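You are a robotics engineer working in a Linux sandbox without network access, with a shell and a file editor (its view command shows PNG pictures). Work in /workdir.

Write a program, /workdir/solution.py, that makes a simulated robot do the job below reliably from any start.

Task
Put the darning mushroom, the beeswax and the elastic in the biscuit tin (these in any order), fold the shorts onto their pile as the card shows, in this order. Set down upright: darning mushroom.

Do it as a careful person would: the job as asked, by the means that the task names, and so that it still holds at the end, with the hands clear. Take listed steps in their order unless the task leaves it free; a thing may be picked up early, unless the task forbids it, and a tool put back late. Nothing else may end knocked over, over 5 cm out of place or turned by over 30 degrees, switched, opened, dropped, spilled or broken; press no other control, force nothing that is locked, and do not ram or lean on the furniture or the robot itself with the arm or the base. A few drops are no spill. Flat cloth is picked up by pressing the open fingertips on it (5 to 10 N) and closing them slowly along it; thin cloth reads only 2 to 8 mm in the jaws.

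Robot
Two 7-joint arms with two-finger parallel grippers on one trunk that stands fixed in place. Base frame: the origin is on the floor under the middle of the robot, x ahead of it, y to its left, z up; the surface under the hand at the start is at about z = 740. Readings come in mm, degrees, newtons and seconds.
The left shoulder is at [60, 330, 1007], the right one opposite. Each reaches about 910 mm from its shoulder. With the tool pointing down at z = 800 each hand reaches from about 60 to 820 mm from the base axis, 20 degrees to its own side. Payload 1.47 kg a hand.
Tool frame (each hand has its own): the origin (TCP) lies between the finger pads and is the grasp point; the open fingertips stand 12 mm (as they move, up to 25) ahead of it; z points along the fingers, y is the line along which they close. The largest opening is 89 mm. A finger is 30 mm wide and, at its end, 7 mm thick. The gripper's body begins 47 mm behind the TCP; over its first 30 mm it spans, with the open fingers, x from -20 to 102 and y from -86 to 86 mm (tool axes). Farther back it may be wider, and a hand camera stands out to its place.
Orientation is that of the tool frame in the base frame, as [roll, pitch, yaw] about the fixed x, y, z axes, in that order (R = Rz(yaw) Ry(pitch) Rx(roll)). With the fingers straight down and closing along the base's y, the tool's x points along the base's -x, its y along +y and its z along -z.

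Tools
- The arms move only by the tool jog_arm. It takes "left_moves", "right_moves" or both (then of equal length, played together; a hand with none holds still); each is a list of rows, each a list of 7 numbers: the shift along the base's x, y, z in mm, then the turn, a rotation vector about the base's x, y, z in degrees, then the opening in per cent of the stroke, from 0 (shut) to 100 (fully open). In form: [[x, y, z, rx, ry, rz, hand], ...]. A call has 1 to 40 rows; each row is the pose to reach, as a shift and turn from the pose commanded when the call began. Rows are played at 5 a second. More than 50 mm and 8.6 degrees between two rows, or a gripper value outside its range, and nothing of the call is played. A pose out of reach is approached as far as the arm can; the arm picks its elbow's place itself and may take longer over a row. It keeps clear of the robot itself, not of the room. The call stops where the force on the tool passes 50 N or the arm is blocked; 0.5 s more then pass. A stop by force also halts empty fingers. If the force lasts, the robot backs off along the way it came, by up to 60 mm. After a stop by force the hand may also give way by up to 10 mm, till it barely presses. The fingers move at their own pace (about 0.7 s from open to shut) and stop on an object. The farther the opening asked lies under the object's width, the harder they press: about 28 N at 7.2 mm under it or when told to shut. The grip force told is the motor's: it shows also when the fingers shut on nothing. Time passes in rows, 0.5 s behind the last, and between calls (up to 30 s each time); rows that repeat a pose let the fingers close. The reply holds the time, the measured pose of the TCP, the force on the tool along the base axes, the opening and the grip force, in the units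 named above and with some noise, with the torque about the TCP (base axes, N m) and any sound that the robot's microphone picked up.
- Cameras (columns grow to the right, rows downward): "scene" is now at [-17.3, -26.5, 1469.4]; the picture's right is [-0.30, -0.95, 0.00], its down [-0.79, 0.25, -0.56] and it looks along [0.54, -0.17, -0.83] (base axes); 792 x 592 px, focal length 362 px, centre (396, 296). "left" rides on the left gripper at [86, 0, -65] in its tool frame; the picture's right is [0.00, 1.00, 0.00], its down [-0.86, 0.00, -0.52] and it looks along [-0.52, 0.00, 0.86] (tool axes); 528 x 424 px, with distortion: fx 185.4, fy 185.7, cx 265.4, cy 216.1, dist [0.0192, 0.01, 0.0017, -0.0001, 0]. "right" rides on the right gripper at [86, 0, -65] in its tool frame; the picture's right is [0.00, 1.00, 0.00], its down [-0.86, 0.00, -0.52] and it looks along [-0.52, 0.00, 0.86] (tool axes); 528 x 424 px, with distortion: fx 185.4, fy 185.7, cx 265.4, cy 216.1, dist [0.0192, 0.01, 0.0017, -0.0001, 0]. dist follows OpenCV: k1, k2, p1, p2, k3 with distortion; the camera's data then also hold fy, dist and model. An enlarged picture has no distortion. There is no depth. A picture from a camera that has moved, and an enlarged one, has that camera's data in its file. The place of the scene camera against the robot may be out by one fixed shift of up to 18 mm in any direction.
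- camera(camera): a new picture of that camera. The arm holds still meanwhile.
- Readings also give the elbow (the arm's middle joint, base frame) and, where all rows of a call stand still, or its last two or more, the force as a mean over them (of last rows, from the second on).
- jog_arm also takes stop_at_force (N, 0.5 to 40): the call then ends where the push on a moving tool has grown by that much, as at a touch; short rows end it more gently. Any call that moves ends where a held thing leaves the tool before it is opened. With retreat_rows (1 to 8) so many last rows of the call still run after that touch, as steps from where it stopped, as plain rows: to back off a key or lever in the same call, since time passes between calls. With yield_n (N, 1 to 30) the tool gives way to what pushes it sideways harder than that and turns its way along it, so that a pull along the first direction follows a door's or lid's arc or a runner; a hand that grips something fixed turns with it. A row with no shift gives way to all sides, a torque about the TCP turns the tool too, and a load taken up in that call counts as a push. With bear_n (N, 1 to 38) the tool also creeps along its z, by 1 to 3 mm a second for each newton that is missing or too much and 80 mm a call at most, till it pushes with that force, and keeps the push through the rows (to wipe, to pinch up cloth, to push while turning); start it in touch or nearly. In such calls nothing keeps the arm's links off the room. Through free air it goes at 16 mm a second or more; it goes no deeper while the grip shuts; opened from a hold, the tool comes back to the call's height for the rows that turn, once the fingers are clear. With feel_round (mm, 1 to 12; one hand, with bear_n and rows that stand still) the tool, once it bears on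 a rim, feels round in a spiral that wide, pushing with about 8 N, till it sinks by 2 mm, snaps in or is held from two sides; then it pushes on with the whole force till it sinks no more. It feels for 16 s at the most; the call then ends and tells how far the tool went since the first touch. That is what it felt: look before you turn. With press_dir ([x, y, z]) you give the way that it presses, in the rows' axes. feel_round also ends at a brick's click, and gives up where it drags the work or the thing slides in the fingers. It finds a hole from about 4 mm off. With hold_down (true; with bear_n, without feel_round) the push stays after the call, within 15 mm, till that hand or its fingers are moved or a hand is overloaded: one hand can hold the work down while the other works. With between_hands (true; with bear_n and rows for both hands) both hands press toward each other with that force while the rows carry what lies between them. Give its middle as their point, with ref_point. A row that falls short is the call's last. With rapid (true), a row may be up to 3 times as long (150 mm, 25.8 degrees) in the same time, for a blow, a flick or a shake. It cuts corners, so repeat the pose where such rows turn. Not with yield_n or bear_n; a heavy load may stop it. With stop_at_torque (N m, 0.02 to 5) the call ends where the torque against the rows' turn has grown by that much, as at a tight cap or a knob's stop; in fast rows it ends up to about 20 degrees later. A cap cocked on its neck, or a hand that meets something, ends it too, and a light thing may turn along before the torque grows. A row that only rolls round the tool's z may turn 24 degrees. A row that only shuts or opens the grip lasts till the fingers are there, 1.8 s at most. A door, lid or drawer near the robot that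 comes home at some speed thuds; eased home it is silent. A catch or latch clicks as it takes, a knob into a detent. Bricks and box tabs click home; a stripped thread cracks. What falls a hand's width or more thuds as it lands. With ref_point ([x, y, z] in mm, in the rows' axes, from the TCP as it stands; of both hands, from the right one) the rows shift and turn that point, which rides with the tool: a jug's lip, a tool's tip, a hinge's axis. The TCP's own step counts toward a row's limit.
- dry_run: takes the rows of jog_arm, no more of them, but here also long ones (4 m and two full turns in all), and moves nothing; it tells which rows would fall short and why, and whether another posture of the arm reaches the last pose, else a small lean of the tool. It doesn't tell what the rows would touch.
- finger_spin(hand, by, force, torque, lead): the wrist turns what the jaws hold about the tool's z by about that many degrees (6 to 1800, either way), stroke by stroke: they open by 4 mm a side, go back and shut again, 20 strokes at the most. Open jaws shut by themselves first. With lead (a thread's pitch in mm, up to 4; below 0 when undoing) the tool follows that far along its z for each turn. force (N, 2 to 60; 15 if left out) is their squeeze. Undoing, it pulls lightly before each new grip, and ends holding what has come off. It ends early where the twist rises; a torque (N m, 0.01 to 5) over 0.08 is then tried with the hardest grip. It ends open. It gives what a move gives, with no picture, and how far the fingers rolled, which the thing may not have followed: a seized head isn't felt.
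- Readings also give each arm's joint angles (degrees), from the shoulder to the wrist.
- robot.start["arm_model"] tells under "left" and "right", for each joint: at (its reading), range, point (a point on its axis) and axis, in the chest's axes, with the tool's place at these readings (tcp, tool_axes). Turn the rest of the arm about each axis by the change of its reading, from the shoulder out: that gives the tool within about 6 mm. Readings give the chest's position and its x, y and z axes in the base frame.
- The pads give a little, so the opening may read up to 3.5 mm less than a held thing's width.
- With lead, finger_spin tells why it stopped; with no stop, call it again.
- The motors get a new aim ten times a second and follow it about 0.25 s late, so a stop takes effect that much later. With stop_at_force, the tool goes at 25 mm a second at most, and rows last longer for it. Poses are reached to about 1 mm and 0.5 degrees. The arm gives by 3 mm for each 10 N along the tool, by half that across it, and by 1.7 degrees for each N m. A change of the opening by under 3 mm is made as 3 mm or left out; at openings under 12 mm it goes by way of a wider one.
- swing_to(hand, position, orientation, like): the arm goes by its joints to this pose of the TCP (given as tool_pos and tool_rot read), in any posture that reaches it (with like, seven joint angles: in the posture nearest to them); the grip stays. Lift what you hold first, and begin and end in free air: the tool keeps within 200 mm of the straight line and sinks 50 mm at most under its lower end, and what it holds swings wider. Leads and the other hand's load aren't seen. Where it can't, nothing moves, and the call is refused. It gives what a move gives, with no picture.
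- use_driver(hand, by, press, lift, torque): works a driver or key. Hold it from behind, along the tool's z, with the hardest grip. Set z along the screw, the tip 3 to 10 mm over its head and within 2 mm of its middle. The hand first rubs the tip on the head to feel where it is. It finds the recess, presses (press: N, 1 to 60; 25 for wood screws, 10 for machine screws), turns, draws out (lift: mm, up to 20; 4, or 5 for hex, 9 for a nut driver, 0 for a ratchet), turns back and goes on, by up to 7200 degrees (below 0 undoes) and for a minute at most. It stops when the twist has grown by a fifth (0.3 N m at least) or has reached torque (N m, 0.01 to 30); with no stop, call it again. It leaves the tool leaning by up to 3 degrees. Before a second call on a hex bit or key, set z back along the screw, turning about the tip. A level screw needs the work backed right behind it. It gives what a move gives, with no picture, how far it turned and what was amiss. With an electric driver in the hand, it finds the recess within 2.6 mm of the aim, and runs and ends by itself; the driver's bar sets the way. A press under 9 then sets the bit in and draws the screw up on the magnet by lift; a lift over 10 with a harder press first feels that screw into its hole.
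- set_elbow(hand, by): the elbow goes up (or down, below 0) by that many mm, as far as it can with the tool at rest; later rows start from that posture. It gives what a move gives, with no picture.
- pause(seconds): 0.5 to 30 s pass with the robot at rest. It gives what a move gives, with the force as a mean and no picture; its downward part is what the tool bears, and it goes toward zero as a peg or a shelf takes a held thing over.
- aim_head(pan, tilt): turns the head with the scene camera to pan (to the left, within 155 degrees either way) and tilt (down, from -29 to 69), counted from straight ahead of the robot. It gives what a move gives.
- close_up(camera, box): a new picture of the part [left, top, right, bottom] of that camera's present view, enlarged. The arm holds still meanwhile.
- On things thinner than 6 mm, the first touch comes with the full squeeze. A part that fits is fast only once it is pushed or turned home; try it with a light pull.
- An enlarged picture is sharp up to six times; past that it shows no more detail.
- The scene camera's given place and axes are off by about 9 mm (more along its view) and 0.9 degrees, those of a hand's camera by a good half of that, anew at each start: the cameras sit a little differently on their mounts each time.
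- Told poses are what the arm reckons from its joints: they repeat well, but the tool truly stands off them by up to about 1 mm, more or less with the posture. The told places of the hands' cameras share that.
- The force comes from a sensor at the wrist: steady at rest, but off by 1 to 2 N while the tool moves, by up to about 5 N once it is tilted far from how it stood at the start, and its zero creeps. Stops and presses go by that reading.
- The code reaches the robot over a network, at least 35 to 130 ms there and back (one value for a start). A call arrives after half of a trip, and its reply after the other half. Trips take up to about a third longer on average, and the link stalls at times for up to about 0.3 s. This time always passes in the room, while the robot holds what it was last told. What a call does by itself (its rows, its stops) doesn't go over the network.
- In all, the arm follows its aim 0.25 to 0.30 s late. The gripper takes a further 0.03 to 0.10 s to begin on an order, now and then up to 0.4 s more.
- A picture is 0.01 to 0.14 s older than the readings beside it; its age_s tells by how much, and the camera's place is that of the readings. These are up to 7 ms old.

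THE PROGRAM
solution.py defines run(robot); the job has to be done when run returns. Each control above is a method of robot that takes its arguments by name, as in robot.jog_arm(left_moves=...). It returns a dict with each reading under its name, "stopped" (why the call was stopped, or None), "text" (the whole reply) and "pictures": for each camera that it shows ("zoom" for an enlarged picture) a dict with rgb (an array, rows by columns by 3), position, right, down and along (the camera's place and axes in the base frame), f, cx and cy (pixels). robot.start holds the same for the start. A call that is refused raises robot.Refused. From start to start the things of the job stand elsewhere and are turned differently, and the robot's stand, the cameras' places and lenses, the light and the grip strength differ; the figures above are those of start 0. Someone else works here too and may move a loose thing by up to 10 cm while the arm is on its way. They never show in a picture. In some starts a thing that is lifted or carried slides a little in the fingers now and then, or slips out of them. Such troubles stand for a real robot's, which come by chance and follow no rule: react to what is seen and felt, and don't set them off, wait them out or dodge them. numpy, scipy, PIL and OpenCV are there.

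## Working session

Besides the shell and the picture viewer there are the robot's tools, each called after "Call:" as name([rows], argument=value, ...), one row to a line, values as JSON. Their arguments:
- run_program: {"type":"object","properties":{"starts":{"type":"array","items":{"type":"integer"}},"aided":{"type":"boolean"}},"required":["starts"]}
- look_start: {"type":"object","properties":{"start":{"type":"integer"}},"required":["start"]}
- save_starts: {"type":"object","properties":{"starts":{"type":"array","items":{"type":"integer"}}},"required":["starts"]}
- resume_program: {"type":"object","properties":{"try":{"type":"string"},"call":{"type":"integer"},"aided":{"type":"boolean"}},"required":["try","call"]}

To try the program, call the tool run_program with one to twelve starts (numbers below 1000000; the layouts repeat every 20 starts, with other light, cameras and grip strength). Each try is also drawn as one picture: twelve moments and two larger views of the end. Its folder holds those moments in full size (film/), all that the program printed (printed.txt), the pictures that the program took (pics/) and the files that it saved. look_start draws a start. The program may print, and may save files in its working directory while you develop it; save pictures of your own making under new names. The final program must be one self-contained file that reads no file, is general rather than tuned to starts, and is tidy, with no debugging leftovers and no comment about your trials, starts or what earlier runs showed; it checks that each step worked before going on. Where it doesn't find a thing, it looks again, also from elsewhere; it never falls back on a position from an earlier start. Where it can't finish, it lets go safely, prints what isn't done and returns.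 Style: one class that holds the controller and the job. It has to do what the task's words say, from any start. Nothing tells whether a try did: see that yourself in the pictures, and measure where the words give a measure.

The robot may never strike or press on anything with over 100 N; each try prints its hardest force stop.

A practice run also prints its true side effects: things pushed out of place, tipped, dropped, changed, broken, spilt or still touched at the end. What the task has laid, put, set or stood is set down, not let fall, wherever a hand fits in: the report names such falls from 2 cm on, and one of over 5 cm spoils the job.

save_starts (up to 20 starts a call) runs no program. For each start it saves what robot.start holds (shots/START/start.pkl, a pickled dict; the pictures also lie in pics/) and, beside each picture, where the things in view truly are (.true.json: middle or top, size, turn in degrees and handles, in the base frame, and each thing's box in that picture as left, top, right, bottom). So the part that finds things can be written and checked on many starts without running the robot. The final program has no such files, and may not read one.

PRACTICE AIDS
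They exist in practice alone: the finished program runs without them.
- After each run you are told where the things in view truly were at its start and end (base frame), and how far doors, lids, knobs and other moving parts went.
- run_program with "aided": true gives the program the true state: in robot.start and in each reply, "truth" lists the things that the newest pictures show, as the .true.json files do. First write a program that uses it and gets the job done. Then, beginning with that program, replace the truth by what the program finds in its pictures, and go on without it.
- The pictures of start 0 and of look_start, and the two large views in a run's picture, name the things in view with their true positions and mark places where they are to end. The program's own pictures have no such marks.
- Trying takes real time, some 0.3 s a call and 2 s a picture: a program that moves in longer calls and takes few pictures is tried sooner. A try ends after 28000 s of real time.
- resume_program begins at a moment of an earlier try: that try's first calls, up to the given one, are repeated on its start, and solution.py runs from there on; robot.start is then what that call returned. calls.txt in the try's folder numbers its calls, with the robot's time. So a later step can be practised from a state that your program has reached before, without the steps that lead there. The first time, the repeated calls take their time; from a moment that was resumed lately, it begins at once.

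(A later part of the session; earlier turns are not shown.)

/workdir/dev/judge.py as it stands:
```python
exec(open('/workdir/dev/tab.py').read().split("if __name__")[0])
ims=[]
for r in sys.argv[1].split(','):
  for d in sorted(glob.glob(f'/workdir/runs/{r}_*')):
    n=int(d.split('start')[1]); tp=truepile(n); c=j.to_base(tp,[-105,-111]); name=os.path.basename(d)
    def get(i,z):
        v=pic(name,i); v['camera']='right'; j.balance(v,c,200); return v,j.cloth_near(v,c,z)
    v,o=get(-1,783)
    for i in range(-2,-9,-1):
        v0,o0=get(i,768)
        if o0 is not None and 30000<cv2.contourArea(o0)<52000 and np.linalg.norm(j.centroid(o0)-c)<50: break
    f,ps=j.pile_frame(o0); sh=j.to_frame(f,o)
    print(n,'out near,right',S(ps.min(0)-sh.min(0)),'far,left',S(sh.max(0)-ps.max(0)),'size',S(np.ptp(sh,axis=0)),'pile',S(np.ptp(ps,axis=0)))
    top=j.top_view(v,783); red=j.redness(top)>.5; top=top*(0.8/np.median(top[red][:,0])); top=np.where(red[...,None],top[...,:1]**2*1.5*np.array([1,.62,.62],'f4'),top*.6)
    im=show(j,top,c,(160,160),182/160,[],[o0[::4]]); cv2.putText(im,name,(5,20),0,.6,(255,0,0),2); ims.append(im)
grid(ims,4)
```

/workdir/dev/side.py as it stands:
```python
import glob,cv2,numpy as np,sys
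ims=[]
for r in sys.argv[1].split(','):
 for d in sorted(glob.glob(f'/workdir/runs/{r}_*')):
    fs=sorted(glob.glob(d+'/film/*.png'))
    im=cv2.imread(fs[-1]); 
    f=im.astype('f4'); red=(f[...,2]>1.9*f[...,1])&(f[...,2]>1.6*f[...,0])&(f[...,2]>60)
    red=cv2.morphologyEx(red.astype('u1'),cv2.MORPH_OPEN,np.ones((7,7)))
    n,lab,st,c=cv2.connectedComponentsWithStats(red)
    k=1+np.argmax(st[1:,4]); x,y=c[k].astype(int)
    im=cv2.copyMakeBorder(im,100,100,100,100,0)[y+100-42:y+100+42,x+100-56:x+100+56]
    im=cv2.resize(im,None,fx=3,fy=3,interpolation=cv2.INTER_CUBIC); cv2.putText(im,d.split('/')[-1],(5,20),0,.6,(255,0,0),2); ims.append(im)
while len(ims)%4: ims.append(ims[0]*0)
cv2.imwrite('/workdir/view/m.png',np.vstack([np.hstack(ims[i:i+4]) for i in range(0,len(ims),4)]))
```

Call:
run_program(starts=[464,468,472,473,474,475,477,479,462,470,461,465])

```text
start 464: the program ran to its end; ended at 272 s after 151 calls; force stops 0; side effects: none; picture: runs/085_start464/film.png
truly, at the start (base frame, mm): darning mushroom middle [608.0, 285.0, 768.0], turned 149.0 degrees; biscuit tin top [695.0, 155.0, 744.0], turned -90.0 degrees; beeswax middle [559.0, 102.0, 750.0], turned -147.0 degrees; elastic middle [446.0, 79.0, 753.0], turned -108.0 degrees; red shorts middle [659.0, -230.0, 743.0], its own corners (two of the hem, then the upper outer ends) [[478.0, 10.0, 748.0], [478.0, -470.0, 748.0], [842.0, -378.0, 748.0], [841.0, -86.0, 752.0]], the middle of its top edge [842.0, -230.0, 742.0], 100% lying open; biscuit tin middle [695.0, 155.0, 757.0], turned -90.0 degrees
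truly, at the end (base frame, mm): darning mushroom middle [669.0, 181.0, 772.0], turned -98.0 degrees; biscuit tin top [695.0, 155.0, 744.0], turned -90.0 degrees; beeswax middle [663.0, 124.0, 754.0], turned -90.0 degrees; elastic middle [735.0, 142.0, 756.0], turned 35.0 degrees; red shorts middle [563.0, -590.0, 780.0], its own corners (two of the hem, then the upper outer ends) [[605.0, -708.0, 772.0], [623.0, -707.0, 776.0], [678.0, -629.0, 773.0], [671.0, -644.0, 787.0]], the middle of its top edge [680.0, -498.0, 786.0], 32% lying open; folded red shorts middle [577.0, -605.0, 763.0], turned -89.0 degrees; folded red shorts middle [563.0, -618.0, 747.0], turned -91.0 degrees
Done: the things are in the tin and the shorts lie folded on their pile.

start 468: the program ran to its end; ended at 273 s after 152 calls; force stops 0; side effects: none; picture: runs/085_start468/film.png
truly, at the start (base frame, mm): darning mushroom middle [416.0, 80.0, 768.0], turned -116.0 degrees; biscuit tin top [595.0, 105.0, 744.0], turned -90.0 degrees; beeswax middle [556.0, 234.0, 750.0], turned 142.0 degrees; elastic middle [344.0, -22.0, 753.0], turned 81.0 degrees; red shorts middle [559.0, -280.0, 743.0], its own corners (two of the hem, then the upper outer ends) [[378.0, -40.0, 748.0], [378.0, -520.0, 748.0], [742.0, -428.0, 748.0], [741.0, -136.0, 752.0]], the middle of its top edge [742.0, -280.0, 742.0], 100% lying open; biscuit tin middle [595.0, 105.0, 757.0], turned -90.0 degrees
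truly, at the end (base frame, mm): darning mushroom middle [571.0, 129.0, 772.0], turned -150.0 degrees; biscuit tin top [595.0, 105.0, 744.0], turned -90.0 degrees; beeswax middle [566.0, 70.0, 754.0], turned 90.0 degrees; elastic middle [634.0, 95.0, 756.0], turned 72.0 degrees; red shorts middle [463.0, -640.0, 781.0], its own corners (two of the hem, then the upper outer ends) [[517.0, -759.0, 772.0], [533.0, -754.0, 776.0], [582.0, -668.0, 773.0], [575.0, -679.0, 789.0]], the middle of its top edge [567.0, -533.0, 787.0], 32% lying open; folded red shorts middle [473.0, -659.0, 763.0], turned -85.0 degrees; folded red shorts middle [460.0, -672.0, 747.0], turned -88.0 degrees
Done: the things are in the tin and the shorts lie folded on their pile.

start 472: the program ran to its end; ended at 289 s after 163 calls; force stops 0; side effects: none; picture: runs/085_start472/film.png
truly, at the start (base frame, mm): darning mushroom middle [375.0, 107.0, 768.0], turned -42.0 degrees; biscuit tin top [545.0, 105.0, 744.0], turned -90.0 degrees; beeswax middle [301.0, -12.0, 750.0], turned -109.0 degrees; elastic middle [418.0, 204.0, 753.0], turned -129.0 degrees; red shorts middle [509.0, -280.0, 743.0], its own corners (two of the hem, then the upper outer ends) [[328.0, -40.0, 748.0], [328.0, -520.0, 748.0], [692.0, -428.0, 748.0], [691.0, -136.0, 752.0]], the middle of its top edge [692.0, -280.0, 742.0], 100% lying open; biscuit tin middle [545.0, 105.0, 757.0], turned -90.0 degrees
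truly, at the end (base frame, mm): darning mushroom middle [572.0, 82.0, 772.0], turned -76.0 degrees; biscuit tin top [545.0, 105.0, 744.0], turned -90.0 degrees; beeswax middle [576.0, 139.0, 754.0], turned -90.0 degrees; elastic middle [507.0, 118.0, 756.0], turned 143.0 degrees; red shorts middle [494.0, -647.0, 780.0], its own corners (two of the hem, then the upper outer ends) [[546.0, -762.0, 772.0], [559.0, -759.0, 777.0], [599.0, -698.0, 774.0], [601.0, -702.0, 789.0]], the middle of its top edge [613.0, -555.0, 781.0], 31% lying open; folded red shorts middle [508.0, -667.0, 763.0], turned -92.0 degrees; folded red shorts middle [492.0, -675.0, 747.0], turned -94.0 degrees
Done: the things are in the tin and the shorts lie folded on their pile.

start 473: the program ran to its end; ended at 272 s after 151 calls; force stops 0; side effects: none; picture: runs/085_start473/film.png
truly, at the start (base frame, mm): darning mushroom middle [368.0, 395.0, 768.0], turned 82.0 degrees; biscuit tin top [595.0, 255.0, 744.0], turned -90.0 degrees; beeswax middle [451.0, 305.0, 750.0], turned 122.0 degrees; elastic middle [339.0, 233.0, 753.0], turned 135.0 degrees; red shorts middle [559.0, -130.0, 743.0], its own corners (two of the hem, then the upper outer ends) [[378.0, 110.0, 748.0], [378.0, -370.0, 748.0], [742.0, -278.0, 748.0], [741.0, 14.0, 752.0]], the middle of its top edge [742.0, -130.0, 742.0], 100% lying open; biscuit tin middle [595.0, 255.0, 757.0], turned -90.0 degrees; card middle [880.0, -24.0, 873.0], turned -89.0 degrees
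truly, at the end (base frame, mm): darning mushroom middle [613.0, 229.0, 772.0], turned -179.0 degrees; biscuit tin top [595.0, 255.0, 744.0], turned -90.0 degrees; beeswax middle [626.0, 289.0, 754.0], turned 90.0 degrees; elastic middle [552.0, 265.0, 756.0], turned -96.0 degrees; red shorts middle [602.0, -511.0, 781.0], its own corners (two of the hem, then the upper outer ends) [[601.0, -595.0, 772.0], [624.0, -647.0, 776.0], [681.0, -593.0, 774.0], [681.0, -597.0, 788.0]], the middle of its top edge [745.0, -465.0, 780.0], 31% lying open; folded red shorts middle [606.0, -533.0, 763.0], turned -114.0 degrees; folded red shorts middle [599.0, -520.0, 747.0], turned -117.0 degrees; biscuit tin middle [595.0, 255.0, 757.0], turned -90.0 degrees
Done: the things are in the tin and the shorts lie folded on their pile.

start 474: the program ran to its end; ended at 280 s after 151 calls; force stops 0; side effects: none; picture: runs/085_start474/film.png
truly, at the start (base frame, mm): darning mushroom middle [576.0, 313.0, 768.0], turned -131.0 degrees; biscuit tin top [645.0, 155.0, 744.0], turned -90.0 degrees; beeswax middle [502.0, 152.0, 750.0], turned -29.0 degrees; elastic middle [437.0, 67.0, 753.0], turned 105.0 degrees; red shorts middle [609.0, -230.0, 743.0], its own corners (two of the hem, then the upper outer ends) [[428.0, 10.0, 748.0], [428.0, -470.0, 748.0], [792.0, -378.0, 748.0], [791.0, -85.0, 752.0]], the middle of its top edge [792.0, -230.0, 742.0], 100% lying open; biscuit tin middle [645.0, 155.0, 757.0], turned -90.0 degrees
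truly, at the end (base frame, mm): darning mushroom middle [660.0, 131.0, 772.0], turned -24.0 degrees; biscuit tin top [645.0, 155.0, 744.0], turned -90.0 degrees; beeswax middle [673.0, 191.0, 754.0], turned -90.0 degrees; elastic middle [599.0, 167.0, 756.0], turned -114.0 degrees; red shorts middle [535.0, -619.0, 781.0], its own corners (two of the hem, then the upper outer ends) [[591.0, -728.0, 772.0], [598.0, -736.0, 778.0], [644.0, -663.0, 774.0], [643.0, -669.0, 790.0]], the middle of its top edge [652.0, -523.0, 783.0], 31% lying open; folded red shorts middle [548.0, -638.0, 763.0], turned -92.0 degrees; folded red shorts middle [532.0, -646.0, 747.0], turned -95.0 degrees
Done: the things are in the tin and the shorts lie folded on their pile.

start 475: the program ran to its end; ended at 276 s after 151 calls; force stops 0; side effects: none; picture: runs/085_start475/film.png
truly, at the start (base frame, mm): darning mushroom middle [434.0, 315.0, 768.0], turned 157.0 degrees; biscuit tin top [645.0, 255.0, 744.0], turned -90.0 degrees; beeswax middle [482.0, 150.0, 750.0], turned 31.0 degrees; elastic middle [411.0, 188.0, 753.0], turned 30.0 degrees; red shorts middle [609.0, -130.0, 743.0], its own corners (two of the hem, then the upper outer ends) [[428.0, 110.0, 748.0], [428.0, -370.0, 748.0], [792.0, -278.0, 748.0], [791.0, 15.0, 752.0]], the middle of its top edge [792.0, -130.0, 742.0], 100% lying open; biscuit tin middle [645.0, 255.0, 757.0], turned -90.0 degrees
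truly, at the end (base frame, mm): darning mushroom middle [618.0, 275.0, 772.0], turned -91.0 degrees; biscuit tin top [645.0, 255.0, 744.0], turned -90.0 degrees; beeswax middle [613.0, 223.0, 754.0], turned 89.0 degrees; elastic middle [685.0, 240.0, 756.0], turned 162.0 degrees; red shorts middle [549.0, -520.0, 780.0], its own corners (two of the hem, then the upper outer ends) [[638.0, -609.0, 772.0], [651.0, -610.0, 779.0], [669.0, -513.0, 773.0], [670.0, -527.0, 786.0]], the middle of its top edge [621.0, -388.0, 786.0], 32% lying open; folded red shorts middle [568.0, -531.0, 763.0], turned -68.0 degrees; folded red shorts middle [551.0, -536.0, 747.0], turned -71.0 degrees
Done: the things are in the tin and the shorts lie folded on their pile.

start 477: the program ran to its end; ended at 285 s after 154 calls; force stops 0; side effects: none; picture: runs/085_start477/film.png
truly, at the start (base frame, mm): darning mushroom middle [492.0, 324.0, 768.0], turned 0.0 degrees; biscuit tin top [545.0, 155.0, 744.0], turned -90.0 degrees; beeswax middle [368.0, 285.0, 750.0], turned 178.0 degrees; elastic middle [356.0, 171.0, 753.0], turned 140.0 degrees; red shorts middle [509.0, -230.0, 743.0], its own corners (two of the hem, then the upper outer ends) [[328.0, 10.0, 748.0], [328.0, -470.0, 748.0], [692.0, -378.0, 748.0], [691.0, -86.0, 752.0]], the middle of its top edge [692.0, -230.0, 742.0], 100% lying open; biscuit tin middle [545.0, 155.0, 757.0], turned -90.0 degrees
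truly, at the end (base frame, mm): darning mushroom middle [571.0, 132.0, 772.0], turned -64.0 degrees; biscuit tin top [545.0, 155.0, 744.0], turned -90.0 degrees; beeswax middle [576.0, 191.0, 754.0], turned 90.0 degrees; elastic middle [507.0, 167.0, 756.0], turned 99.0 degrees; red shorts middle [473.0, -634.0, 781.0], its own corners (two of the hem, then the upper outer ends) [[575.0, -704.0, 772.0], [584.0, -700.0, 778.0], [591.0, -616.0, 773.0], [592.0, -623.0, 788.0]], the middle of its top edge [524.0, -493.0, 784.0], 30% lying open; folded red shorts middle [491.0, -645.0, 763.0], turned -61.0 degrees; folded red shorts middle [471.0, -646.0, 747.0], turned -63.0 degrees
Done: the things are in the tin and the shorts lie folded on their pile.

start 479: the program ran to its end; ended at 164 s after 88 calls; force stops 0; side effects: none; picture: runs/085_start479/film.png
truly, at the start (base frame, mm): darning mushroom middle [497.0, 266.0, 768.0], turned -176.0 degrees; biscuit tin top [645.0, 255.0, 744.0], turned -90.0 degrees; beeswax middle [542.0, 137.0, 750.0], turned -46.0 degrees; elastic middle [414.0, 146.0, 753.0], turned 134.0 degrees; red shorts middle [609.0, -130.0, 743.0], its own corners (two of the hem, then the upper outer ends) [[428.0, 110.0, 748.0], [428.0, -370.0, 748.0], [792.0, -278.0, 748.0], [791.0, 14.0, 752.0]], the middle of its top edge [792.0, -130.0, 742.0], 100% lying open; biscuit tin middle [645.0, 255.0, 757.0], turned -90.0 degrees
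truly, at the end (base frame, mm): darning mushroom middle [616.0, 278.0, 772.0], turned -58.0 degrees; biscuit tin top [645.0, 255.0, 744.0], turned -90.0 degrees; beeswax middle [613.0, 224.0, 754.0], turned -91.0 degrees; elastic middle [681.0, 240.0, 756.0], turned -118.0 degrees; red shorts middle [577.0, -34.0, 745.0], its own corners (two of the hem, then the upper outer ends) [[436.0, 139.0, 757.0], [417.0, -292.0, 746.0], [768.0, -161.0, 747.0], [732.0, 129.0, 753.0]], the middle of its top edge [751.0, -14.0, 742.0], 90% lying open; folded red shorts middle [614.0, -535.0, 763.0], turned -65.0 degrees; folded red shorts middle [596.0, -538.0, 747.0], turned -68.0 degrees
Not done: folding the shorts onto their pile (the shorts slipped out of the fingers).

start 462: the program ran to its end; ended at 271 s after 151 calls; force stops 0; side effects: none; picture: runs/085_start462/film.png
truly, at the start (base frame, mm): darning mushroom middle [488.0, 239.0, 768.0], turned 158.0 degrees; biscuit tin top [695.0, 105.0, 744.0], turned -90.0 degrees; beeswax middle [434.0, -74.0, 750.0], turned -160.0 degrees; elastic middle [474.0, 158.0, 753.0], turned 10.0 degrees; red shorts middle [659.0, -280.0, 743.0], its own corners (two of the hem, then the upper outer ends) [[478.0, -40.0, 748.0], [478.0, -520.0, 748.0], [842.0, -428.0, 748.0], [841.0, -136.0, 752.0]], the middle of its top edge [842.0, -280.0, 742.0], 100% lying open; biscuit tin middle [695.0, 105.0, 757.0], turned -90.0 degrees
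truly, at the end (base frame, mm): darning mushroom middle [678.0, 122.0, 772.0], turned 101.0 degrees; biscuit tin top [695.0, 105.0, 744.0], turned -90.0 degrees; beeswax middle [664.0, 70.0, 754.0], turned -90.0 degrees; elastic middle [734.0, 95.0, 756.0], turned 142.0 degrees; red shorts middle [722.0, -697.0, 782.0], its own corners (two of the hem, then the upper outer ends) [[749.0, -776.0, 776.0], [760.0, -824.0, 769.0], [821.0, -769.0, 775.0], [812.0, -768.0, 798.0]], the middle of its top edge [857.0, -633.0, 782.0], 31% lying open
Done: the things are in the tin and the shorts lie folded on their pile.

start 470: the program ran to its end; ended at 271 s after 150 calls; force stops 0; side effects: none; picture: runs/085_start470/film.png
truly, at the start (base frame, mm): darning mushroom middle [455.0, 72.0, 768.0], turned 166.0 degrees; biscuit tin top [645.0, 55.0, 744.0], turned -90.0 degrees; beeswax middle [415.0, 178.0, 750.0], turned -81.0 degrees; elastic middle [482.0, -42.0, 753.0], turned -82.0 degrees; red shorts middle [609.0, -330.0, 743.0], its own corners (two of the hem, then the upper outer ends) [[428.0, -90.0, 748.0], [428.0, -570.0, 748.0], [792.0, -478.0, 748.0], [791.0, -186.0, 752.0]], the middle of its top edge [792.0, -330.0, 742.0], 100% lying open; biscuit tin middle [645.0, 55.0, 757.0], turned -90.0 degrees
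truly, at the end (base frame, mm): darning mushroom middle [672.0, 30.0, 772.0], turned 131.0 degrees; biscuit tin top [645.0, 55.0, 744.0], turned -90.0 degrees; beeswax middle [677.0, 88.0, 754.0], turned -90.0 degrees; elastic middle [605.0, 65.0, 756.0], turned -120.0 degrees; red shorts middle [613.0, -707.0, 782.0], its own corners (two of the hem, then the upper outer ends) [[668.0, -778.0, 774.0], [681.0, -823.0, 782.0], [726.0, -743.0, 775.0], [720.0, -754.0, 792.0]], the middle of its top edge [724.0, -608.0, 784.0], 30% lying open; folded red shorts middle [624.0, -723.0, 763.0], turned -88.0 degrees; folded red shorts middle [610.0, -737.0, 747.0], turned -91.0 degrees
Done: the things are in the tin and the shorts lie folded on their pile.

start 461: the program ran to its end; ended at 273 s after 151 calls; force stops 0; side effects: none; picture: runs/085_start461/film.png
truly, at the start (base frame, mm): darning mushroom middle [408.0, 166.0, 768.0], turned 1.0 degrees; biscuit tin top [529.0, 319.0, 744.0], turned 142.0 degrees; beeswax middle [580.0, 140.0, 750.0], turned 11.0 degrees; elastic middle [369.0, 298.0, 753.0], turned -14.0 degrees; red shorts middle [559.0, -130.0, 743.0], its own corners (two of the hem, then the upper outer ends) [[378.0, 110.0, 748.0], [378.0, -370.0, 748.0], [742.0, -278.0, 748.0], [741.0, 15.0, 752.0]], the middle of its top edge [742.0, -130.0, 742.0], 100% lying open; biscuit tin middle [529.0, 319.0, 757.0], turned 142.0 degrees
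truly, at the end (base frame, mm): darning mushroom middle [567.0, 322.0, 772.0], turned 9.0 degrees; biscuit tin top [529.0, 319.0, 744.0], turned 142.0 degrees; beeswax middle [524.0, 362.0, 754.0], turned 142.0 degrees; elastic middle [495.0, 294.0, 756.0], turned -25.0 degrees; red shorts middle [580.0, -512.0, 781.0], its own corners (two of the hem, then the upper outer ends) [[602.0, -624.0, 772.0], [635.0, -627.0, 776.0], [696.0, -553.0, 774.0], [696.0, -556.0, 792.0]], the middle of its top edge [694.0, -410.0, 781.0], 30% lying open; biscuit tin middle [529.0, 319.0, 757.0], turned 142.0 degrees; folded red shorts middle [602.0, -535.0, 763.0], turned -85.0 degrees; folded red shorts middle [589.0, -548.0, 747.0], turned -88.0 degrees
Not done: folding the shorts onto their pile (they stick out over the pile by 17 mm).

start 465: the program ran to its end; ended at 293 s after 162 calls; force stops 0; side effects: none; picture: runs/085_start465/film.png
truly, at the start (base frame, mm): darning mushroom middle [507.0, 342.0, 768.0], turned -57.0 degrees; biscuit tin top [695.0, 205.0, 744.0], turned -90.0 degrees; beeswax middle [524.0, 81.0, 750.0], turned 165.0 degrees; elastic middle [502.0, 194.0, 753.0], turned 90.0 degrees; red shorts middle [659.0, -180.0, 743.0], its own corners (two of the hem, then the upper outer ends) [[478.0, 60.0, 747.0], [478.0, -420.0, 748.0], [842.0, -328.0, 748.0], [841.0, -36.0, 751.0]], the middle of its top edge [842.0, -180.0, 742.0], 100% lying open; biscuit tin middle [695.0, 205.0, 757.0], turned -90.0 degrees; card middle [985.0, -142.0, 873.0], turned -100.0 degrees
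truly, at the end (base frame, mm): darning mushroom middle [664.0, 227.0, 772.0], turned 51.0 degrees; biscuit tin top [695.0, 205.0, 744.0], turned -90.0 degrees; beeswax middle [670.0, 176.0, 754.0], turned 180.0 degrees; elastic middle [730.0, 192.0, 756.0], turned -145.0 degrees; red shorts middle [679.0, -560.0, 781.0], its own corners (two of the hem, then the upper outer ends) [[693.0, -659.0, 774.0], [727.0, -683.0, 776.0], [785.0, -618.0, 773.0], [783.0, -623.0, 787.0]], the middle of its top edge [808.0, -479.0, 784.0], 32% lying open; folded red shorts middle [684.0, -580.0, 763.0], turned -97.0 degrees; folded red shorts middle [669.0, -583.0, 747.0], turned -99.0 degrees
Done: the things are in the tin and the shorts lie folded on their pile.
```

```bash
cd /workdir; tail -22 runs/085_start479/calls.txt | cut -c1-330; ls runs/085_start479; python3 dev/judge.py 085 2>&1 | tail -15
```

```text
67 116.9 s swing_to
68 117.0 s close_up
69 118.0 s jog_arm
70 120.4 s swing_to
71 120.5 s close_up
72 120.8 s close_up
73 123.7 s swing_to
74 125.8 s swing_to
75 126.0 s close_up
76 127.9 s jog_arm
77 129.9 s jog_arm
78 131.7 s jog_arm
79 139.1 s jog_arm
80 140.2 s jog_arm
81 142.7 s jog_arm
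82 150.8 s jog_arm
83 152.6 s jog_arm
84 154.4 s jog_arm
85 156.1 s jog_arm
86 159.0 s swing_to
87 160.4 s jog_arm
88 163.5 s swing_to
calls.txt
film
film.png
pics
printed.txt
solution.py
465 out near,right [1,-7] far,left [5,4] size [221,222] pile [215,224]
468 out near,right [5,1] far,left [-2,0] size [217,228] pile [214,226]
470 out near,right [2,-6] far,left [-3,1] size [214,221] pile [215,226]
472 out near,right [6,-4] far,left [-3,1] size [215,220] pile [212,223]
473 out near,right [-1,-3] far,left [-3,1] size [204,214] pile [208,216]
474 out near,right [6,-4] far,left [-4,0] size [214,219] pile [212,223]
475 out near,right [3,-3] far,left [-3,3] size [216,227] pile [216,227]
477 out near,right [5,-3] far,left [-3,-2] size [214,220] pile [213,225]
Traceback (most recent call last):
  File "/workdir/dev/judge.py", line 12, in <module>
    f,ps=j.pile_frame(o0); sh=j.to_frame(f,o)
         ~~~~~~~~~~~~^^^^
  File "sol", line 845, in pile_frame
cv2.error: OpenCV(4.12.0) /io/opencv/modules/imgproc/src/convhull.cpp:143: error: (-215:Assertion failed) total >= 0 && (depth == CV_32F || depth == CV_32S) in function 'convexHull'
```

View /workdir/runs/085_start479/film.png

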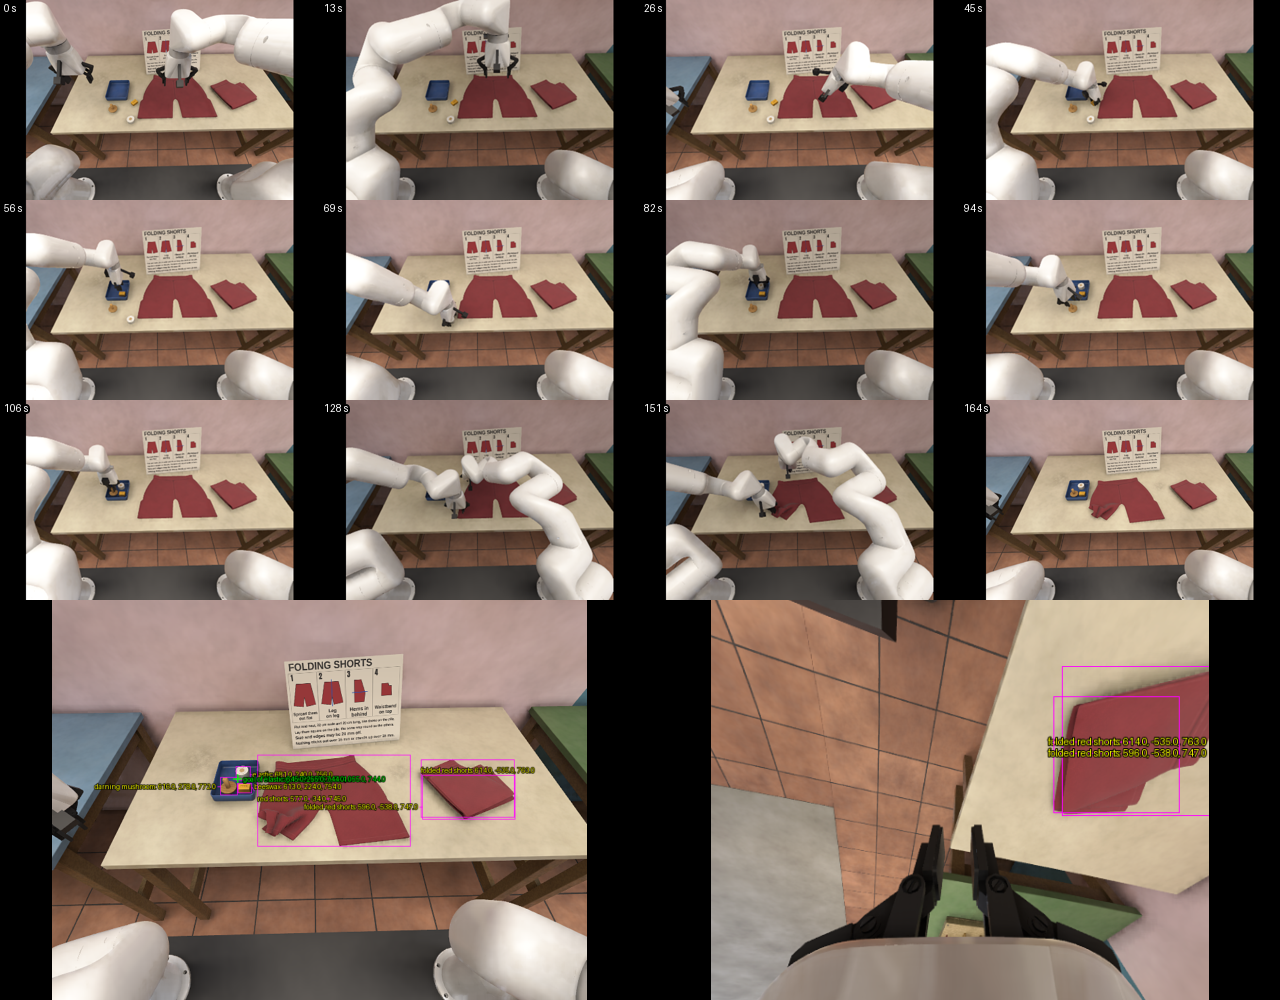

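```bash
cd /workdir && cat > solution.py <<'EOF'
import cv2,numpy as np
def run(robot):
    s=robot.start
    print({k:s[k] for k in s if 'opening' in k or 'force' in k or 'tool_' in k})
    r=robot.close_up(camera='right',box=[150,150,380,400])
    for k in range(6):
        row=[[0,-4,5,0,0,0,0],[0,-8,10,0,0,0,0]]
        r=robot.jog_arm(left_moves=row,right_moves=row)
        print(r['left_opening'],r['right_opening'],r['right_gripper_force'],r['right_contact_force'])
        if k in(1,5): robot.close_up(camera='right',box=[150,150,380,400])
EOF
python3 dev/judge.py 085 2>&1 | head -4
```

```text
461 out near,right [17,-4] far,left [-4,7] size [225,225] pile [211,222]
462 out near,right [-1,-7] far,left [2,-1] size [218,217] pile [217,224]
464 out near,right [9,4] far,left [-1,2] size [218,227] pile [210,221]
465 out near,right [1,-7] far,left [5,4] size [221,222] pile [215,224]
```

Call:
resume_program(try="085_start479", call=80)

```text
start 479: the program ran to its end; ended at 148 s after 9 calls; force stops 0; side effects: school shorts is still touched; picture: runs/086_start479/film.png
truly, at the start (base frame, mm): darning mushroom middle [497.0, 266.0, 768.0], turned -176.0 degrees; biscuit tin top [645.0, 255.0, 744.0], turned -90.0 degrees; beeswax middle [542.0, 137.0, 750.0], turned -46.0 degrees; elastic middle [414.0, 146.0, 753.0], turned 134.0 degrees; red shorts middle [609.0, -130.0, 743.0], its own corners (two of the hem, then the upper outer ends) [[428.0, 110.0, 748.0], [428.0, -370.0, 748.0], [792.0, -278.0, 748.0], [791.0, 14.0, 752.0]], the middle of its top edge [792.0, -130.0, 742.0], 100% lying open; biscuit tin middle [645.0, 255.0, 757.0], turned -90.0 degrees
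truly, at the end (base frame, mm): darning mushroom middle [616.0, 278.0, 772.0], turned -58.0 degrees; biscuit tin top [645.0, 255.0, 744.0], turned -90.0 degrees; beeswax middle [613.0, 224.0, 754.0], turned -91.0 degrees; elastic middle [681.0, 240.0, 756.0], turned -118.0 degrees; red shorts middle [615.0, -122.0, 751.0], its own corners (two of the hem, then the upper outer ends) [[429.0, 59.0, 802.0], [436.0, -356.0, 746.0], [798.0, -259.0, 746.0], [786.0, -3.0, 800.0]], the middle of its top edge [797.0, -113.0, 742.0], 88% lying open; card middle [929.0, -130.0, 873.0], turned -84.0 degrees; biscuit tin middle [645.0, 255.0, 757.0], turned -90.0 degrees
{'left_tool_pos': [461.6, 102.6, 766.9], 'left_tool_rot': [-179.6, 0.4, 179.5], 'left_contact_force': [1.4, 1.1, 8.1], 'left_mean force': [1.47, 1.29, 8.06], 'left_opening': 6.6, 'left_gripper_force': 5.0, 'right_tool_pos': [721.3, 31.1, 770.0], 'right_tool_rot': [179.9, 27.5, -180.0], 'right_contact_force': [-1.2, -1.2, 6.9], 'right_mean force': [-1.17, -1.21, 6.99], 'right_opening': 5.9, 'right_gripper_force': 5.1}
2.4 5.6 4.4 [-0.9, 0.8, -0.4]
2.4 5.6 4.7 [-1.1, 0.7, -0.6]
2.4 5.6 3.7 [-1.1, 0.6, -0.8]
2.4 5.6 4.3 [-1.3, 0.7, -0.6]
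2.4 5.6 3.9 [-1.1, 0.6, -1.0]
2.4 5.6 3.7 [-1.0, 0.4, -1.1]
```

```bash
cd /workdir && cat > solution.py <<'EOF'
def run(robot):
    print(robot.start['text'][:1500]); print(robot.start['stopped'])
    robot.close_up(camera='scene',box=[200,100,600,400])
EOF
grep -v cloth runs/084_start46/log.txt | sed -n '12,24p' | cut -c1-260
```

```text
22 swing_to 33.4 {} l [459.5, 99.2, 910.0] F[-0.3, 0.2, -0.2] o88.8 g0.1 [-48, 13, 82, 123, -16, 55, -137] e[149, 353, 1290] 
23 swing_to 35.8 {} r [669.9, 36.0, 909.5] F[-0.4, -0.1, -0.1] o88.8 g0.2 [38, 37, -5, 81, -14, 42, -136] e[235, -198, 1208] 
25 jog_arm 37.9 {} l [458.9, 99.4, 788.1] F[0.1, 0.1, -0.2] o44.8 g0.1 [-26, 28, 56, 128, -36, 41, -123] e[226, 364, 1250] r [711.1, 31.9, 786.4] F[0.0, 0.1, -0.2] o44.8 g0.0 [34, 54, -4, 72, -15, 33, -135] e[284, -180, 1135] 
26 jog_arm 39.9 {'stop_at_force': 3} l [459.2, 99.5, 766.0] F[-0.1, 0.4, 1.5] o44.8 g0.1 [-23, 31, 52, 128, -40, 38, -121] e[241, 363, 1241] stopped in row 7 (left hand): the force on the tool changed by as much as was asked; the c
27 jog_arm 41.7 {'stop_at_force': 3} r [711.4, 32.2, 769.3] F[-0.1, 0.3, 0.5] o44.8 g0.0 [34, 56, -4, 72, -16, 32, -135] e[288, -179, 1126] stopped in row 6 (right hand): the force on the tool changed by as much as was asked; the 
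28 jog_arm 45.8 {'bear_n': 7, 'press_dir': [0, 0, -1]} l [461.1, 98.0, 766.7] F[0.2, -0.2, 7.1] o2.4 g28.1 [-23, 31, 52, 127, -40, 39, -121] e[242, 362, 1240] r [712.8, 32.5, 769.8] F[-2.1, -1.6, 8.0] o3.2 g27.8 [34, 56, -5, 71, -16, 32, -134] e[287, -178, 112
29 jog_arm 46.9 {} l [461.1, 98.0, 766.7] F[0.4, -0.1, 7.0] o2.4 g27.8 [-23, 31, 52, 127, -40, 39, -121] e[242, 362, 1240] r [712.8, 32.5, 769.8] F[-2.0, -1.5, 8.0] o3.2 g27.6 [34, 56, -5, 71, -16, 32, -134] e[287, -178, 1124] 
30 jog_arm 50.9 {} l [444.9, 31.9, 985.8] F[-0.6, -2.1, -0.4] o2.4 g28.4 [-63, 36, 99, 124, -3, 49, -145] e[180, 456, 1249] r [692.7, -44.9, 909.2] F[-0.4, -0.1, 0.3] o3.2 g27.7 [22, 46, 4, 60, -6, 69, -152] e[287, -229, 1171] 
32 jog_arm 56.7 {} l [440.2, -219.4, 777.7] F[-0.4, -1.5, 0.7] o2.4 g27.6 [21, 49, 35, 97, -21, 23, -118] e[280, 209, 1167] r [701.1, -176.6, 779.9] F[-0.5, -0.3, 0.6] o2.8 g27.8 [-8, 50, 23, 80, 2, 49, -175] e[316, -349, 1154] 
33 jog_arm 63.4 {} l [440.2, -219.5, 777.3] F[-1.0, -1.9, 0.7] o30.0 g0.0 [22, 49, 35, 96, -21, 24, -118] e[280, 209, 1166] r [701.0, -176.4, 779.9] F[-0.1, -0.1, 0.0] o30.0 g0.0 [-8, 50, 23, 80, 2, 49, -175] e[316, -349, 1154] 
34 jog_arm 65.0 {} l [440.6, -264.4, 786.6] F[-1.1, -1.4, 0.2] o30.0 g0.0 [28, 53, 34, 85, -21, 29, -116] e[275, 180, 1147] r [701.5, -221.8, 779.3] F[-0.1, -0.1, 0.2] o30.0 g0.1 [-17, 51, 30, 81, -4, 50, -175] e[314, -384, 1153] 
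35 jog_arm 66.3 {} r [701.3, -221.7, 850.2] F[-0.1, -0.1, 0.5] o30.0 g0.1 [-23, 47, 38, 79, -9, 58, -170] e[298, -397, 1173] 
36 jog_arm 67.3 {} l [439.4, -264.6, 849.9] F[-0.9, -1.8, -0.1] o30.0 g0.1 [26, 47, 37, 85, -19, 35, -116] e[264, 193, 1174] 
```

Call:
resume_program(try="085_start479", call=81)

```text
start 479: the program ran to its end; ended at 143 s after 1 calls; force stops 0; side effects: school shorts is still touched; picture: runs/087_start479/film.png
truly, at the start (base frame, mm): darning mushroom middle [497.0, 266.0, 768.0], turned -176.0 degrees; biscuit tin top [645.0, 255.0, 744.0], turned -90.0 degrees; beeswax middle [542.0, 137.0, 750.0], turned -46.0 degrees; elastic middle [414.0, 146.0, 753.0], turned 134.0 degrees; red shorts middle [609.0, -130.0, 743.0], its own corners (two of the hem, then the upper outer ends) [[428.0, 110.0, 748.0], [428.0, -370.0, 748.0], [792.0, -278.0, 748.0], [791.0, 14.0, 752.0]], the middle of its top edge [792.0, -130.0, 742.0], 100% lying open; biscuit tin middle [645.0, 255.0, 757.0], turned -90.0 degrees
truly, at the end (base frame, mm): darning mushroom middle [616.0, 278.0, 772.0], turned -58.0 degrees; biscuit tin top [645.0, 255.0, 744.0], turned -90.0 degrees; beeswax middle [613.0, 224.0, 754.0], turned -91.0 degrees; elastic middle [681.0, 240.0, 756.0], turned -118.0 degrees; red shorts middle [580.0, -36.0, 767.0], its own corners (two of the hem, then the upper outer ends) [[438.0, 136.0, 927.0], [417.0, -292.0, 746.0], [768.0, -160.0, 747.0], [733.0, 129.0, 752.0]], the middle of its top edge [751.0, -14.0, 742.0], 86% lying open; biscuit tin middle [645.0, 255.0, 757.0], turned -90.0 degrees; card middle [929.0, -130.0, 873.0], turned -84.0 degrees
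clock: 142.7
left_tool_pos: [471.1, 138.2, 946.4]
left_tool_rot: [-159.8, -4.3, 178.4]
left_contact_force: [1.0, -1.1, -1.0]
left_ft_torque: [0.11, 0.12, -0.07]
left_opening: 2.4
left_gripper_force: 28.1
left_joint angles: [-74.4, 31.7, 98.8, 125.9, -13.4, 55.6, -148.9]
left_elbow: [150.0, 458.1, 1260.9]
right_tool_pos: [716.4, 33.0, 876.8]
right_tool_rot: [-175.5, 21.4, -179.6]
right_contact_force: [-0.4, 0.4, -0.7]
right_ft_torque: [-0.07, -0.07, 0.0]
right_opening: 0.0
right_gripper_force: 22.4
right_joint angles: [34.4, 52.2, -3.0, 59.9, -16.1, 53.2, -138.6]
right_elbow: [279.1, -183.0, 1145.1]
left joints allow a turn about the tool's z of: [60.0, -350.0]
right joints allow a turn about the tool's z of: [340.0, -40.0]
chest position: [0.0, -0.2, 1006.9]
chest axes: [[1.0, 0.0, -0.0001], [0.0, 1.0, 0.0], [0.0001, 0.0, 1.0]]
head pan, tilt: [-1.6, 53.0]
stopped in row 10 (right hand): the held thing left the tool; the commanded pose is now the measured one
stopped in row 10 (right hand): the held thing left the tool; the commanded pose is now the measured one
```

```bash
cd /workdir && cat > dev/gf.py <<'EOF'
import glob,re,sys,collections
for r in sys.argv[1].split(','):
  for d in sorted(glob.glob(f'/workdir/runs/{r}_*/log.txt')):
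    L=[l for l in open(d) if ' jog_arm ' in l]; out=[]
    for i,l in enumerate(L):
        if 'bear_n' in l:
            n=3 if ' l [' in l else 4
            out.append(' > '.join(' '.join(f'{o}@{float(g):.0f}' for o,g in re.findall(r' o([\d.]+) g([\d.-]+)',x)) for x in L[i:i+n]))
    print(d.split('/')[3],' || '.join(out))
EOF
python3 dev/gf.py 081,083,084
```

```text
081_start0 6.0@8 4.4@28 > 6.0@9 4.4@29 > 2.3@28 4.4@28 || 12.3@27 > 12.3@27 > 12.0@26 > 7.5@17
081_start10 7.9@4 7.6@6 > 7.9@5 7.6@6 > 2.3@26 3.2@28 || 7.9@14 > 7.9@14 > 7.9@13 > 7.6@13
081_start16 2.5@28 5.2@6 > 2.5@28 5.2@7 > 2.5@28 4.5@5 || 8.0@26 > 8.0@26 > 7.2@24 > 7.2@23
081_start20 6.4@8 6.4@5 > 6.4@8 6.4@4 > 2.4@28 5.6@2 || 9.2@27 > 9.2@27 > 8.0@24 > 7.6@23
081_start26 6.5@5 5.4@3 > 6.5@5 5.4@3 > 2.4@28 3.7@28 || 8.2@12 > 8.2@12 > 8.2@12 > 8.2@12
081_start29 6.0@5 5.7@4 > 6.0@5 5.7@3 > 2.4@28 3.6@28 || 8.1@13 > 8.1@14 > 8.1@14 > 7.5@13
081_start30 6.5@6 7.5@7 > 6.5@6 7.5@6 > 2.4@21 3.1@21 || 7.5@15 > 7.5@16 > 7.5@16 > 7.5@15
081_start36 6.9@7 7.2@4 > 6.9@7 7.2@4 > 2.4@28 2.7@25 || 10.8@26 > 10.8@25 > 10.5@25 > 7.5@17
081_start49 6.3@8 5.7@6 > 6.3@9 5.7@6 > 2.4@28 2.7@28 || 10.8@26 > 10.8@26 > 10.5@26 > 7.5@18
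081_start50 3.3@22 6.3@6 > 3.3@22 6.3@6 > 2.2@22 5.9@6 || 10.7@22 > 10.7@22 > 10.0@21 > 8.9@18
081_start6 6.7@7 6.3@7 > 6.7@7 6.3@7 > 2.3@28 4.8@2 || 7.6@18 > 7.6@18 > 7.6@18 > 7.6@18
081_start9 7.2@5 7.6@5 > 7.2@4 7.6@6 > 2.3@28 7.6@5 || 10.3@26 > 10.3@26 > 10.3@25 > 7.6@17
083_start26 7.1@5 3.7@28 > 7.1@5 3.7@28 > 2.4@28 3.1@28 || 8.5@22 > 8.5@22 > 7.5@19 > 7.5@20
083_start27 2.4@28 5.6@3 > 2.4@28 5.6@4 > 2.4@28 2.8@28 || 10.8@26 > 10.8@26 > 10.4@26 > 7.6@18
083_start29 6.3@7 3.6@28 > 6.3@6 3.6@27 > 2.4@28 3.6@28 || 8.1@13 > 8.1@13 > 8.1@14 > 7.5@13
083_start46 6.4@3 3.2@28 > 6.4@3 3.2@28 > 2.4@28 2.8@28 || 9.2@28 > 9.2@27 > 7.6@22 > 7.6@22
083_start47 8.0@5 3.2@10 > 8.4@4 3.2@9 > 2.4@19 3.2@10 || 8.8@22 > 8.8@22 > 8.4@22 > 8.0@21
083_start49 6.0@8 4.5@9 > 6.0@8 4.5@9 > 2.4@28 3.9@8 || 10.5@26 > 10.5@27 > 9.3@22 > 7.5@17
083_start6 2.3@28 5.2@5 > 2.3@28 5.2@4 > 2.3@28 4.8@3 || 8.0@14 > 8.0@14 > 8.0@14 > 7.6@15
083_start7 4.1@8 6.3@8 > 4.1@8 6.3@8 > 3.0@5 3.7@28 || 7.8@19 > 7.8@19 > 7.8@18 > 7.8@19
083_start9 3.0@28 2.7@28 > 3.0@28 2.7@28 > 2.3@28 2.7@28 || 9.9@28 > 9.9@28 > 9.5@27 > 9.1@26
084_start0 4.4@5 5.6@3 > 4.4@4 5.6@4 > 2.3@27 2.3@28 || 7.5@22 > 7.5@22 > 7.5@21 > 7.5@21
084_start20 7.2@7 4.4@4 > 7.2@7 4.4@4 > 2.4@27 2.4@27 || 14.0@27 > 14.0@27 > 14.0@26 > 8.4@26
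084_start26 
084_start27 
084_start29 7.2@4 2.7@28 > 7.2@4 2.7@28 > 2.4@28 2.7@28 || 10.5@26 > 10.5@27 > 9.6@23 > 8.7@22
084_start40 6.8@4 6.5@5 > 6.8@5 6.5@4 > 2.4@28 2.4@28 || 8.1@14 > 8.1@13 > 8.1@13 > 8.1@13
084_start46 2.4@28 3.2@28 > 2.4@28 3.2@28 > 2.4@28 3.2@28 || 8.0@27 > 8.0@27 > 7.2@25 > 7.2@25
084_start47 8.0@4 6.4@4 > 8.0@5 6.4@4 > 2.4@22 2.4@22 || 8.0@15 > 8.0@15 > 8.0@15 > 8.0@15
084_start49 4.8@4 3.3@5 > 4.8@4 3.3@5 > 2.4@28 2.7@3 || 7.2@23 > 7.2@22 > 7.2@23 > 7.2@22
084_start6 4.8@3 2.7@28 > 4.8@4 2.7@28 > 2.3@28 2.7@28 || 7.6@25 > 7.6@25 > 7.1@24 > 7.1@24
084_start7 4.8@5 4.4@4 > 4.8@5 4.4@3 > 2.2@28 3.0@29 || 7.8@23 > 7.8@24 > 7.8@24 > 7.0@23
084_start9 2.3@28 2.7@26 > 2.3@28 2.7@26 > 2.3@28 2.7@26 || 8.7@28 > 8.7@28 > 7.2@24 > 7.2@24
```

```bash
cd /workdir && cat > solution.py <<'EOF'
import numpy as np
def run(robot):
    def show(t,r): print(t,r['clock'],[(r[h+'_opening'],r[h+'_gripper_force'],r[h+'_contact_force'][2]) for h in('left','right')],r['stopped'])
    def rows(ws,**k):
        m=[[0,0,0,0,0,0,100*w/88.8] for w in ws]; return robot.jog_arm(left_moves=m,right_moves=m,**k)
    B=dict(bear_n=7,press_dir=[0,0,-1])
    for last in (0,4,7,4,0,5.5):
        show(f'ramp to {last}',rows([*np.linspace(45,last,9)[1:],last],**B))
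        show('   shut',rows([0,0]))
        rows(np.linspace(5,45,7),**B)
EOF
```

```text
(no output)
```

Call:
resume_program(try="085_start479", call=78)

```text
start 479: the program ran to its end; ended at 219 s after 18 calls; force stops 0; side effects: school shorts is still touched; picture: runs/088_start479/film.png
truly, at the start (base frame, mm): darning mushroom middle [497.0, 266.0, 768.0], turned -176.0 degrees; biscuit tin top [645.0, 255.0, 744.0], turned -90.0 degrees; beeswax middle [542.0, 137.0, 750.0], turned -46.0 degrees; elastic middle [414.0, 146.0, 753.0], turned 134.0 degrees; red shorts middle [609.0, -130.0, 743.0], its own corners (two of the hem, then the upper outer ends) [[428.0, 110.0, 748.0], [428.0, -370.0, 748.0], [792.0, -278.0, 748.0], [791.0, 14.0, 752.0]], the middle of its top edge [792.0, -130.0, 742.0], 100% lying open; biscuit tin middle [645.0, 255.0, 757.0], turned -90.0 degrees
truly, at the end (base frame, mm): darning mushroom middle [616.0, 278.0, 772.0], turned -58.0 degrees; biscuit tin top [645.0, 255.0, 744.0], turned -90.0 degrees; beeswax middle [613.0, 224.0, 754.0], turned -91.0 degrees; elastic middle [681.0, 240.0, 756.0], turned -118.0 degrees; red shorts middle [614.0, -114.0, 743.0], its own corners (two of the hem, then the upper outer ends) [[428.0, 91.0, 742.0], [438.0, -355.0, 746.0], [800.0, -254.0, 746.0], [787.0, 35.0, 751.0]], the middle of its top edge [797.0, -106.0, 742.0], 98% lying open; biscuit tin middle [645.0, 255.0, 757.0], turned -90.0 degrees; card middle [929.0, -130.0, 873.0], turned -84.0 degrees
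ramp to 0 139.1 [(6.6, 5.4, 8.0), (5.9, 4.8, 6.9)] None
   shut 140.1 [(6.6, 5.6, 8.2), (5.9, 4.5, 7.0)] None
ramp to 4 150.4 [(3.5, 5.3, 6.3), (4.5, 5.7, 7.3)] None
   shut 156.3 [(3.5, 4.6, 6.3), (4.5, 5.8, 7.3)] None
ramp to 7 170.7 [(5.6, 0.0, 8.8), (5.9, 0.1, 6.9)] None
   shut 171.9 [(2.4, 28.3, 8.5), (2.8, 27.6, 6.9)] None
ramp to 4 181.8 [(2.8, 6.7, 8.1), (3.8, 4.8, 6.5)] None
   shut 187.7 [(2.8, 7.0, 8.0), (3.8, 5.7, 6.5)] None
ramp to 0 198.5 [(2.4, 27.6, 7.4), (2.8, 27.9, 6.7)] None
   shut 199.6 [(2.4, 28.3, 7.3), (2.8, 27.8, 6.8)] None
ramp to 5.5 215.6 [(4.9, 0.5, 6.2), (4.5, 1.9, 7.1)] None
   shut 216.9 [(2.4, 28.4, 5.3), (2.8, 27.4, 7.4)] None
```

```bash
cd /workdir && cat > solution.py <<'EOF'
import numpy as np
def run(robot):
    H=('left','right')
    def show(t,r): print(t,r['clock'],[(r[h+'_opening'],r[h+'_gripper_force'],r[h+'_contact_force'][2]) for h in H],r['stopped']); return r
    def rows(ws,**k):
        return robot.jog_arm(**{h+'_moves':[[0,0,0,0,0,0,100*(w[h] if isinstance(w,dict) else w)/88.8] for w in ws] for h in H},**k)
    B=dict(bear_n=7,press_dir=[0,0,-1])
    for extra in (2,3,1):
        r=show('ramp',rows([*np.linspace(45,0,9)[1:],0],**B))
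        w={h:r[h+'_opening']+extra for h in H}
        show(f'   ease {extra}',rows([w,w]))
        show('   shut',rows([0,0]))
        if extra!=1: rows(np.linspace(5,45,7),**B)
    for k in range(2):
        row=[[0,-4*i,10*i,0,0,0,0] for i in range(1,5)]
        show('lift',robot.jog_arm(left_moves=row,right_moves=row))
EOF
```

```text
(no output)
```

Call:
resume_program(try="085_start479", call=78)

```text
start 479: the program ran to its end; ended at 192 s after 13 calls; force stops 0; side effects: school shorts is still touched; picture: runs/089_start479/film.png
truly, at the start (base frame, mm): darning mushroom middle [497.0, 266.0, 768.0], turned -176.0 degrees; biscuit tin top [645.0, 255.0, 744.0], turned -90.0 degrees; beeswax middle [542.0, 137.0, 750.0], turned -46.0 degrees; elastic middle [414.0, 146.0, 753.0], turned 134.0 degrees; red shorts middle [609.0, -130.0, 743.0], its own corners (two of the hem, then the upper outer ends) [[428.0, 110.0, 748.0], [428.0, -370.0, 748.0], [792.0, -278.0, 748.0], [791.0, 14.0, 752.0]], the middle of its top edge [792.0, -130.0, 742.0], 100% lying open; biscuit tin middle [645.0, 255.0, 757.0], turned -90.0 degrees
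truly, at the end (base frame, mm): darning mushroom middle [616.0, 278.0, 772.0], turned -58.0 degrees; biscuit tin top [645.0, 255.0, 744.0], turned -90.0 degrees; beeswax middle [613.0, 224.0, 754.0], turned -91.0 degrees; red shorts middle [618.0, -115.0, 757.0], its own corners (two of the hem, then the upper outer ends) [[433.0, 72.0, 817.0], [439.0, -353.0, 746.0], [801.0, -254.0, 746.0], [789.0, 11.0, 818.0]], the middle of its top edge [799.0, -106.0, 742.0], 89% lying open; card middle [929.0, -130.0, 873.0], turned -84.0 degrees; biscuit tin middle [645.0, 255.0, 757.0], turned -90.0 degrees
ramp 139.1 [(6.6, 5.4, 8.0), (5.9, 4.8, 6.9)] None
   ease 2 141.8 [(8.8, 0.2, 0.5), (7.7, 0.1, 0.2)] None
   shut 147.6 [(2.4, 12.0, 0.1), (3.1, 20.5, -0.1)] None
ramp 163.3 [(5.2, 2.7, 7.4), (2.8, 27.8, 6.8)] None
   ease 3 169.6 [(8.8, 0.0, 1.3), (5.9, 0.1, 1.8)] None
   shut 175.5 [(2.4, 13.8, 1.9), (2.8, 27.5, 1.9)] None
ramp 186.2 [(2.4, 16.6, 5.9), (2.8, 28.3, 6.8)] None
   ease 1 188.0 [(3.1, 0.8, 0.6), (4.5, 2.1, 0.3)] None
   shut 189.3 [(2.4, 28.2, 0.3), (2.8, 28.0, -0.2)] None
lift 190.7 [(2.4, 28.1, 0.0), (2.8, 27.3, -1.0)] None
lift 192.1 [(2.4, 28.0, -0.2), (2.8, 28.3, -1.2)] None
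```

```bash
cd /workdir && cp dev/final_085.py solution.py && sed -i 's/^    v,o=get(-1,783)$/    if "slipped" in open(d+"\/printed.txt").read(): continue\n    v,o=get(-1,783)/' dev/judge.py && python3 dev/judge.py 085 >/dev/null; python3 dev/side.py 085; head -5 dev/off.py
```

```text
import sys,pickle,glob,numpy as np,cv2,types
src=''.join(open(f).read() for f in sorted(glob.glob('/workdir/src/[0-9]*.py')))
exec(compile(src,'sol','exec'))
def job(n=0):
    r=types.SimpleNamespace(start=pickle.load(open(f'/workdir/shots/{n%20}/start.pkl','rb')),Refused=Exception)
```

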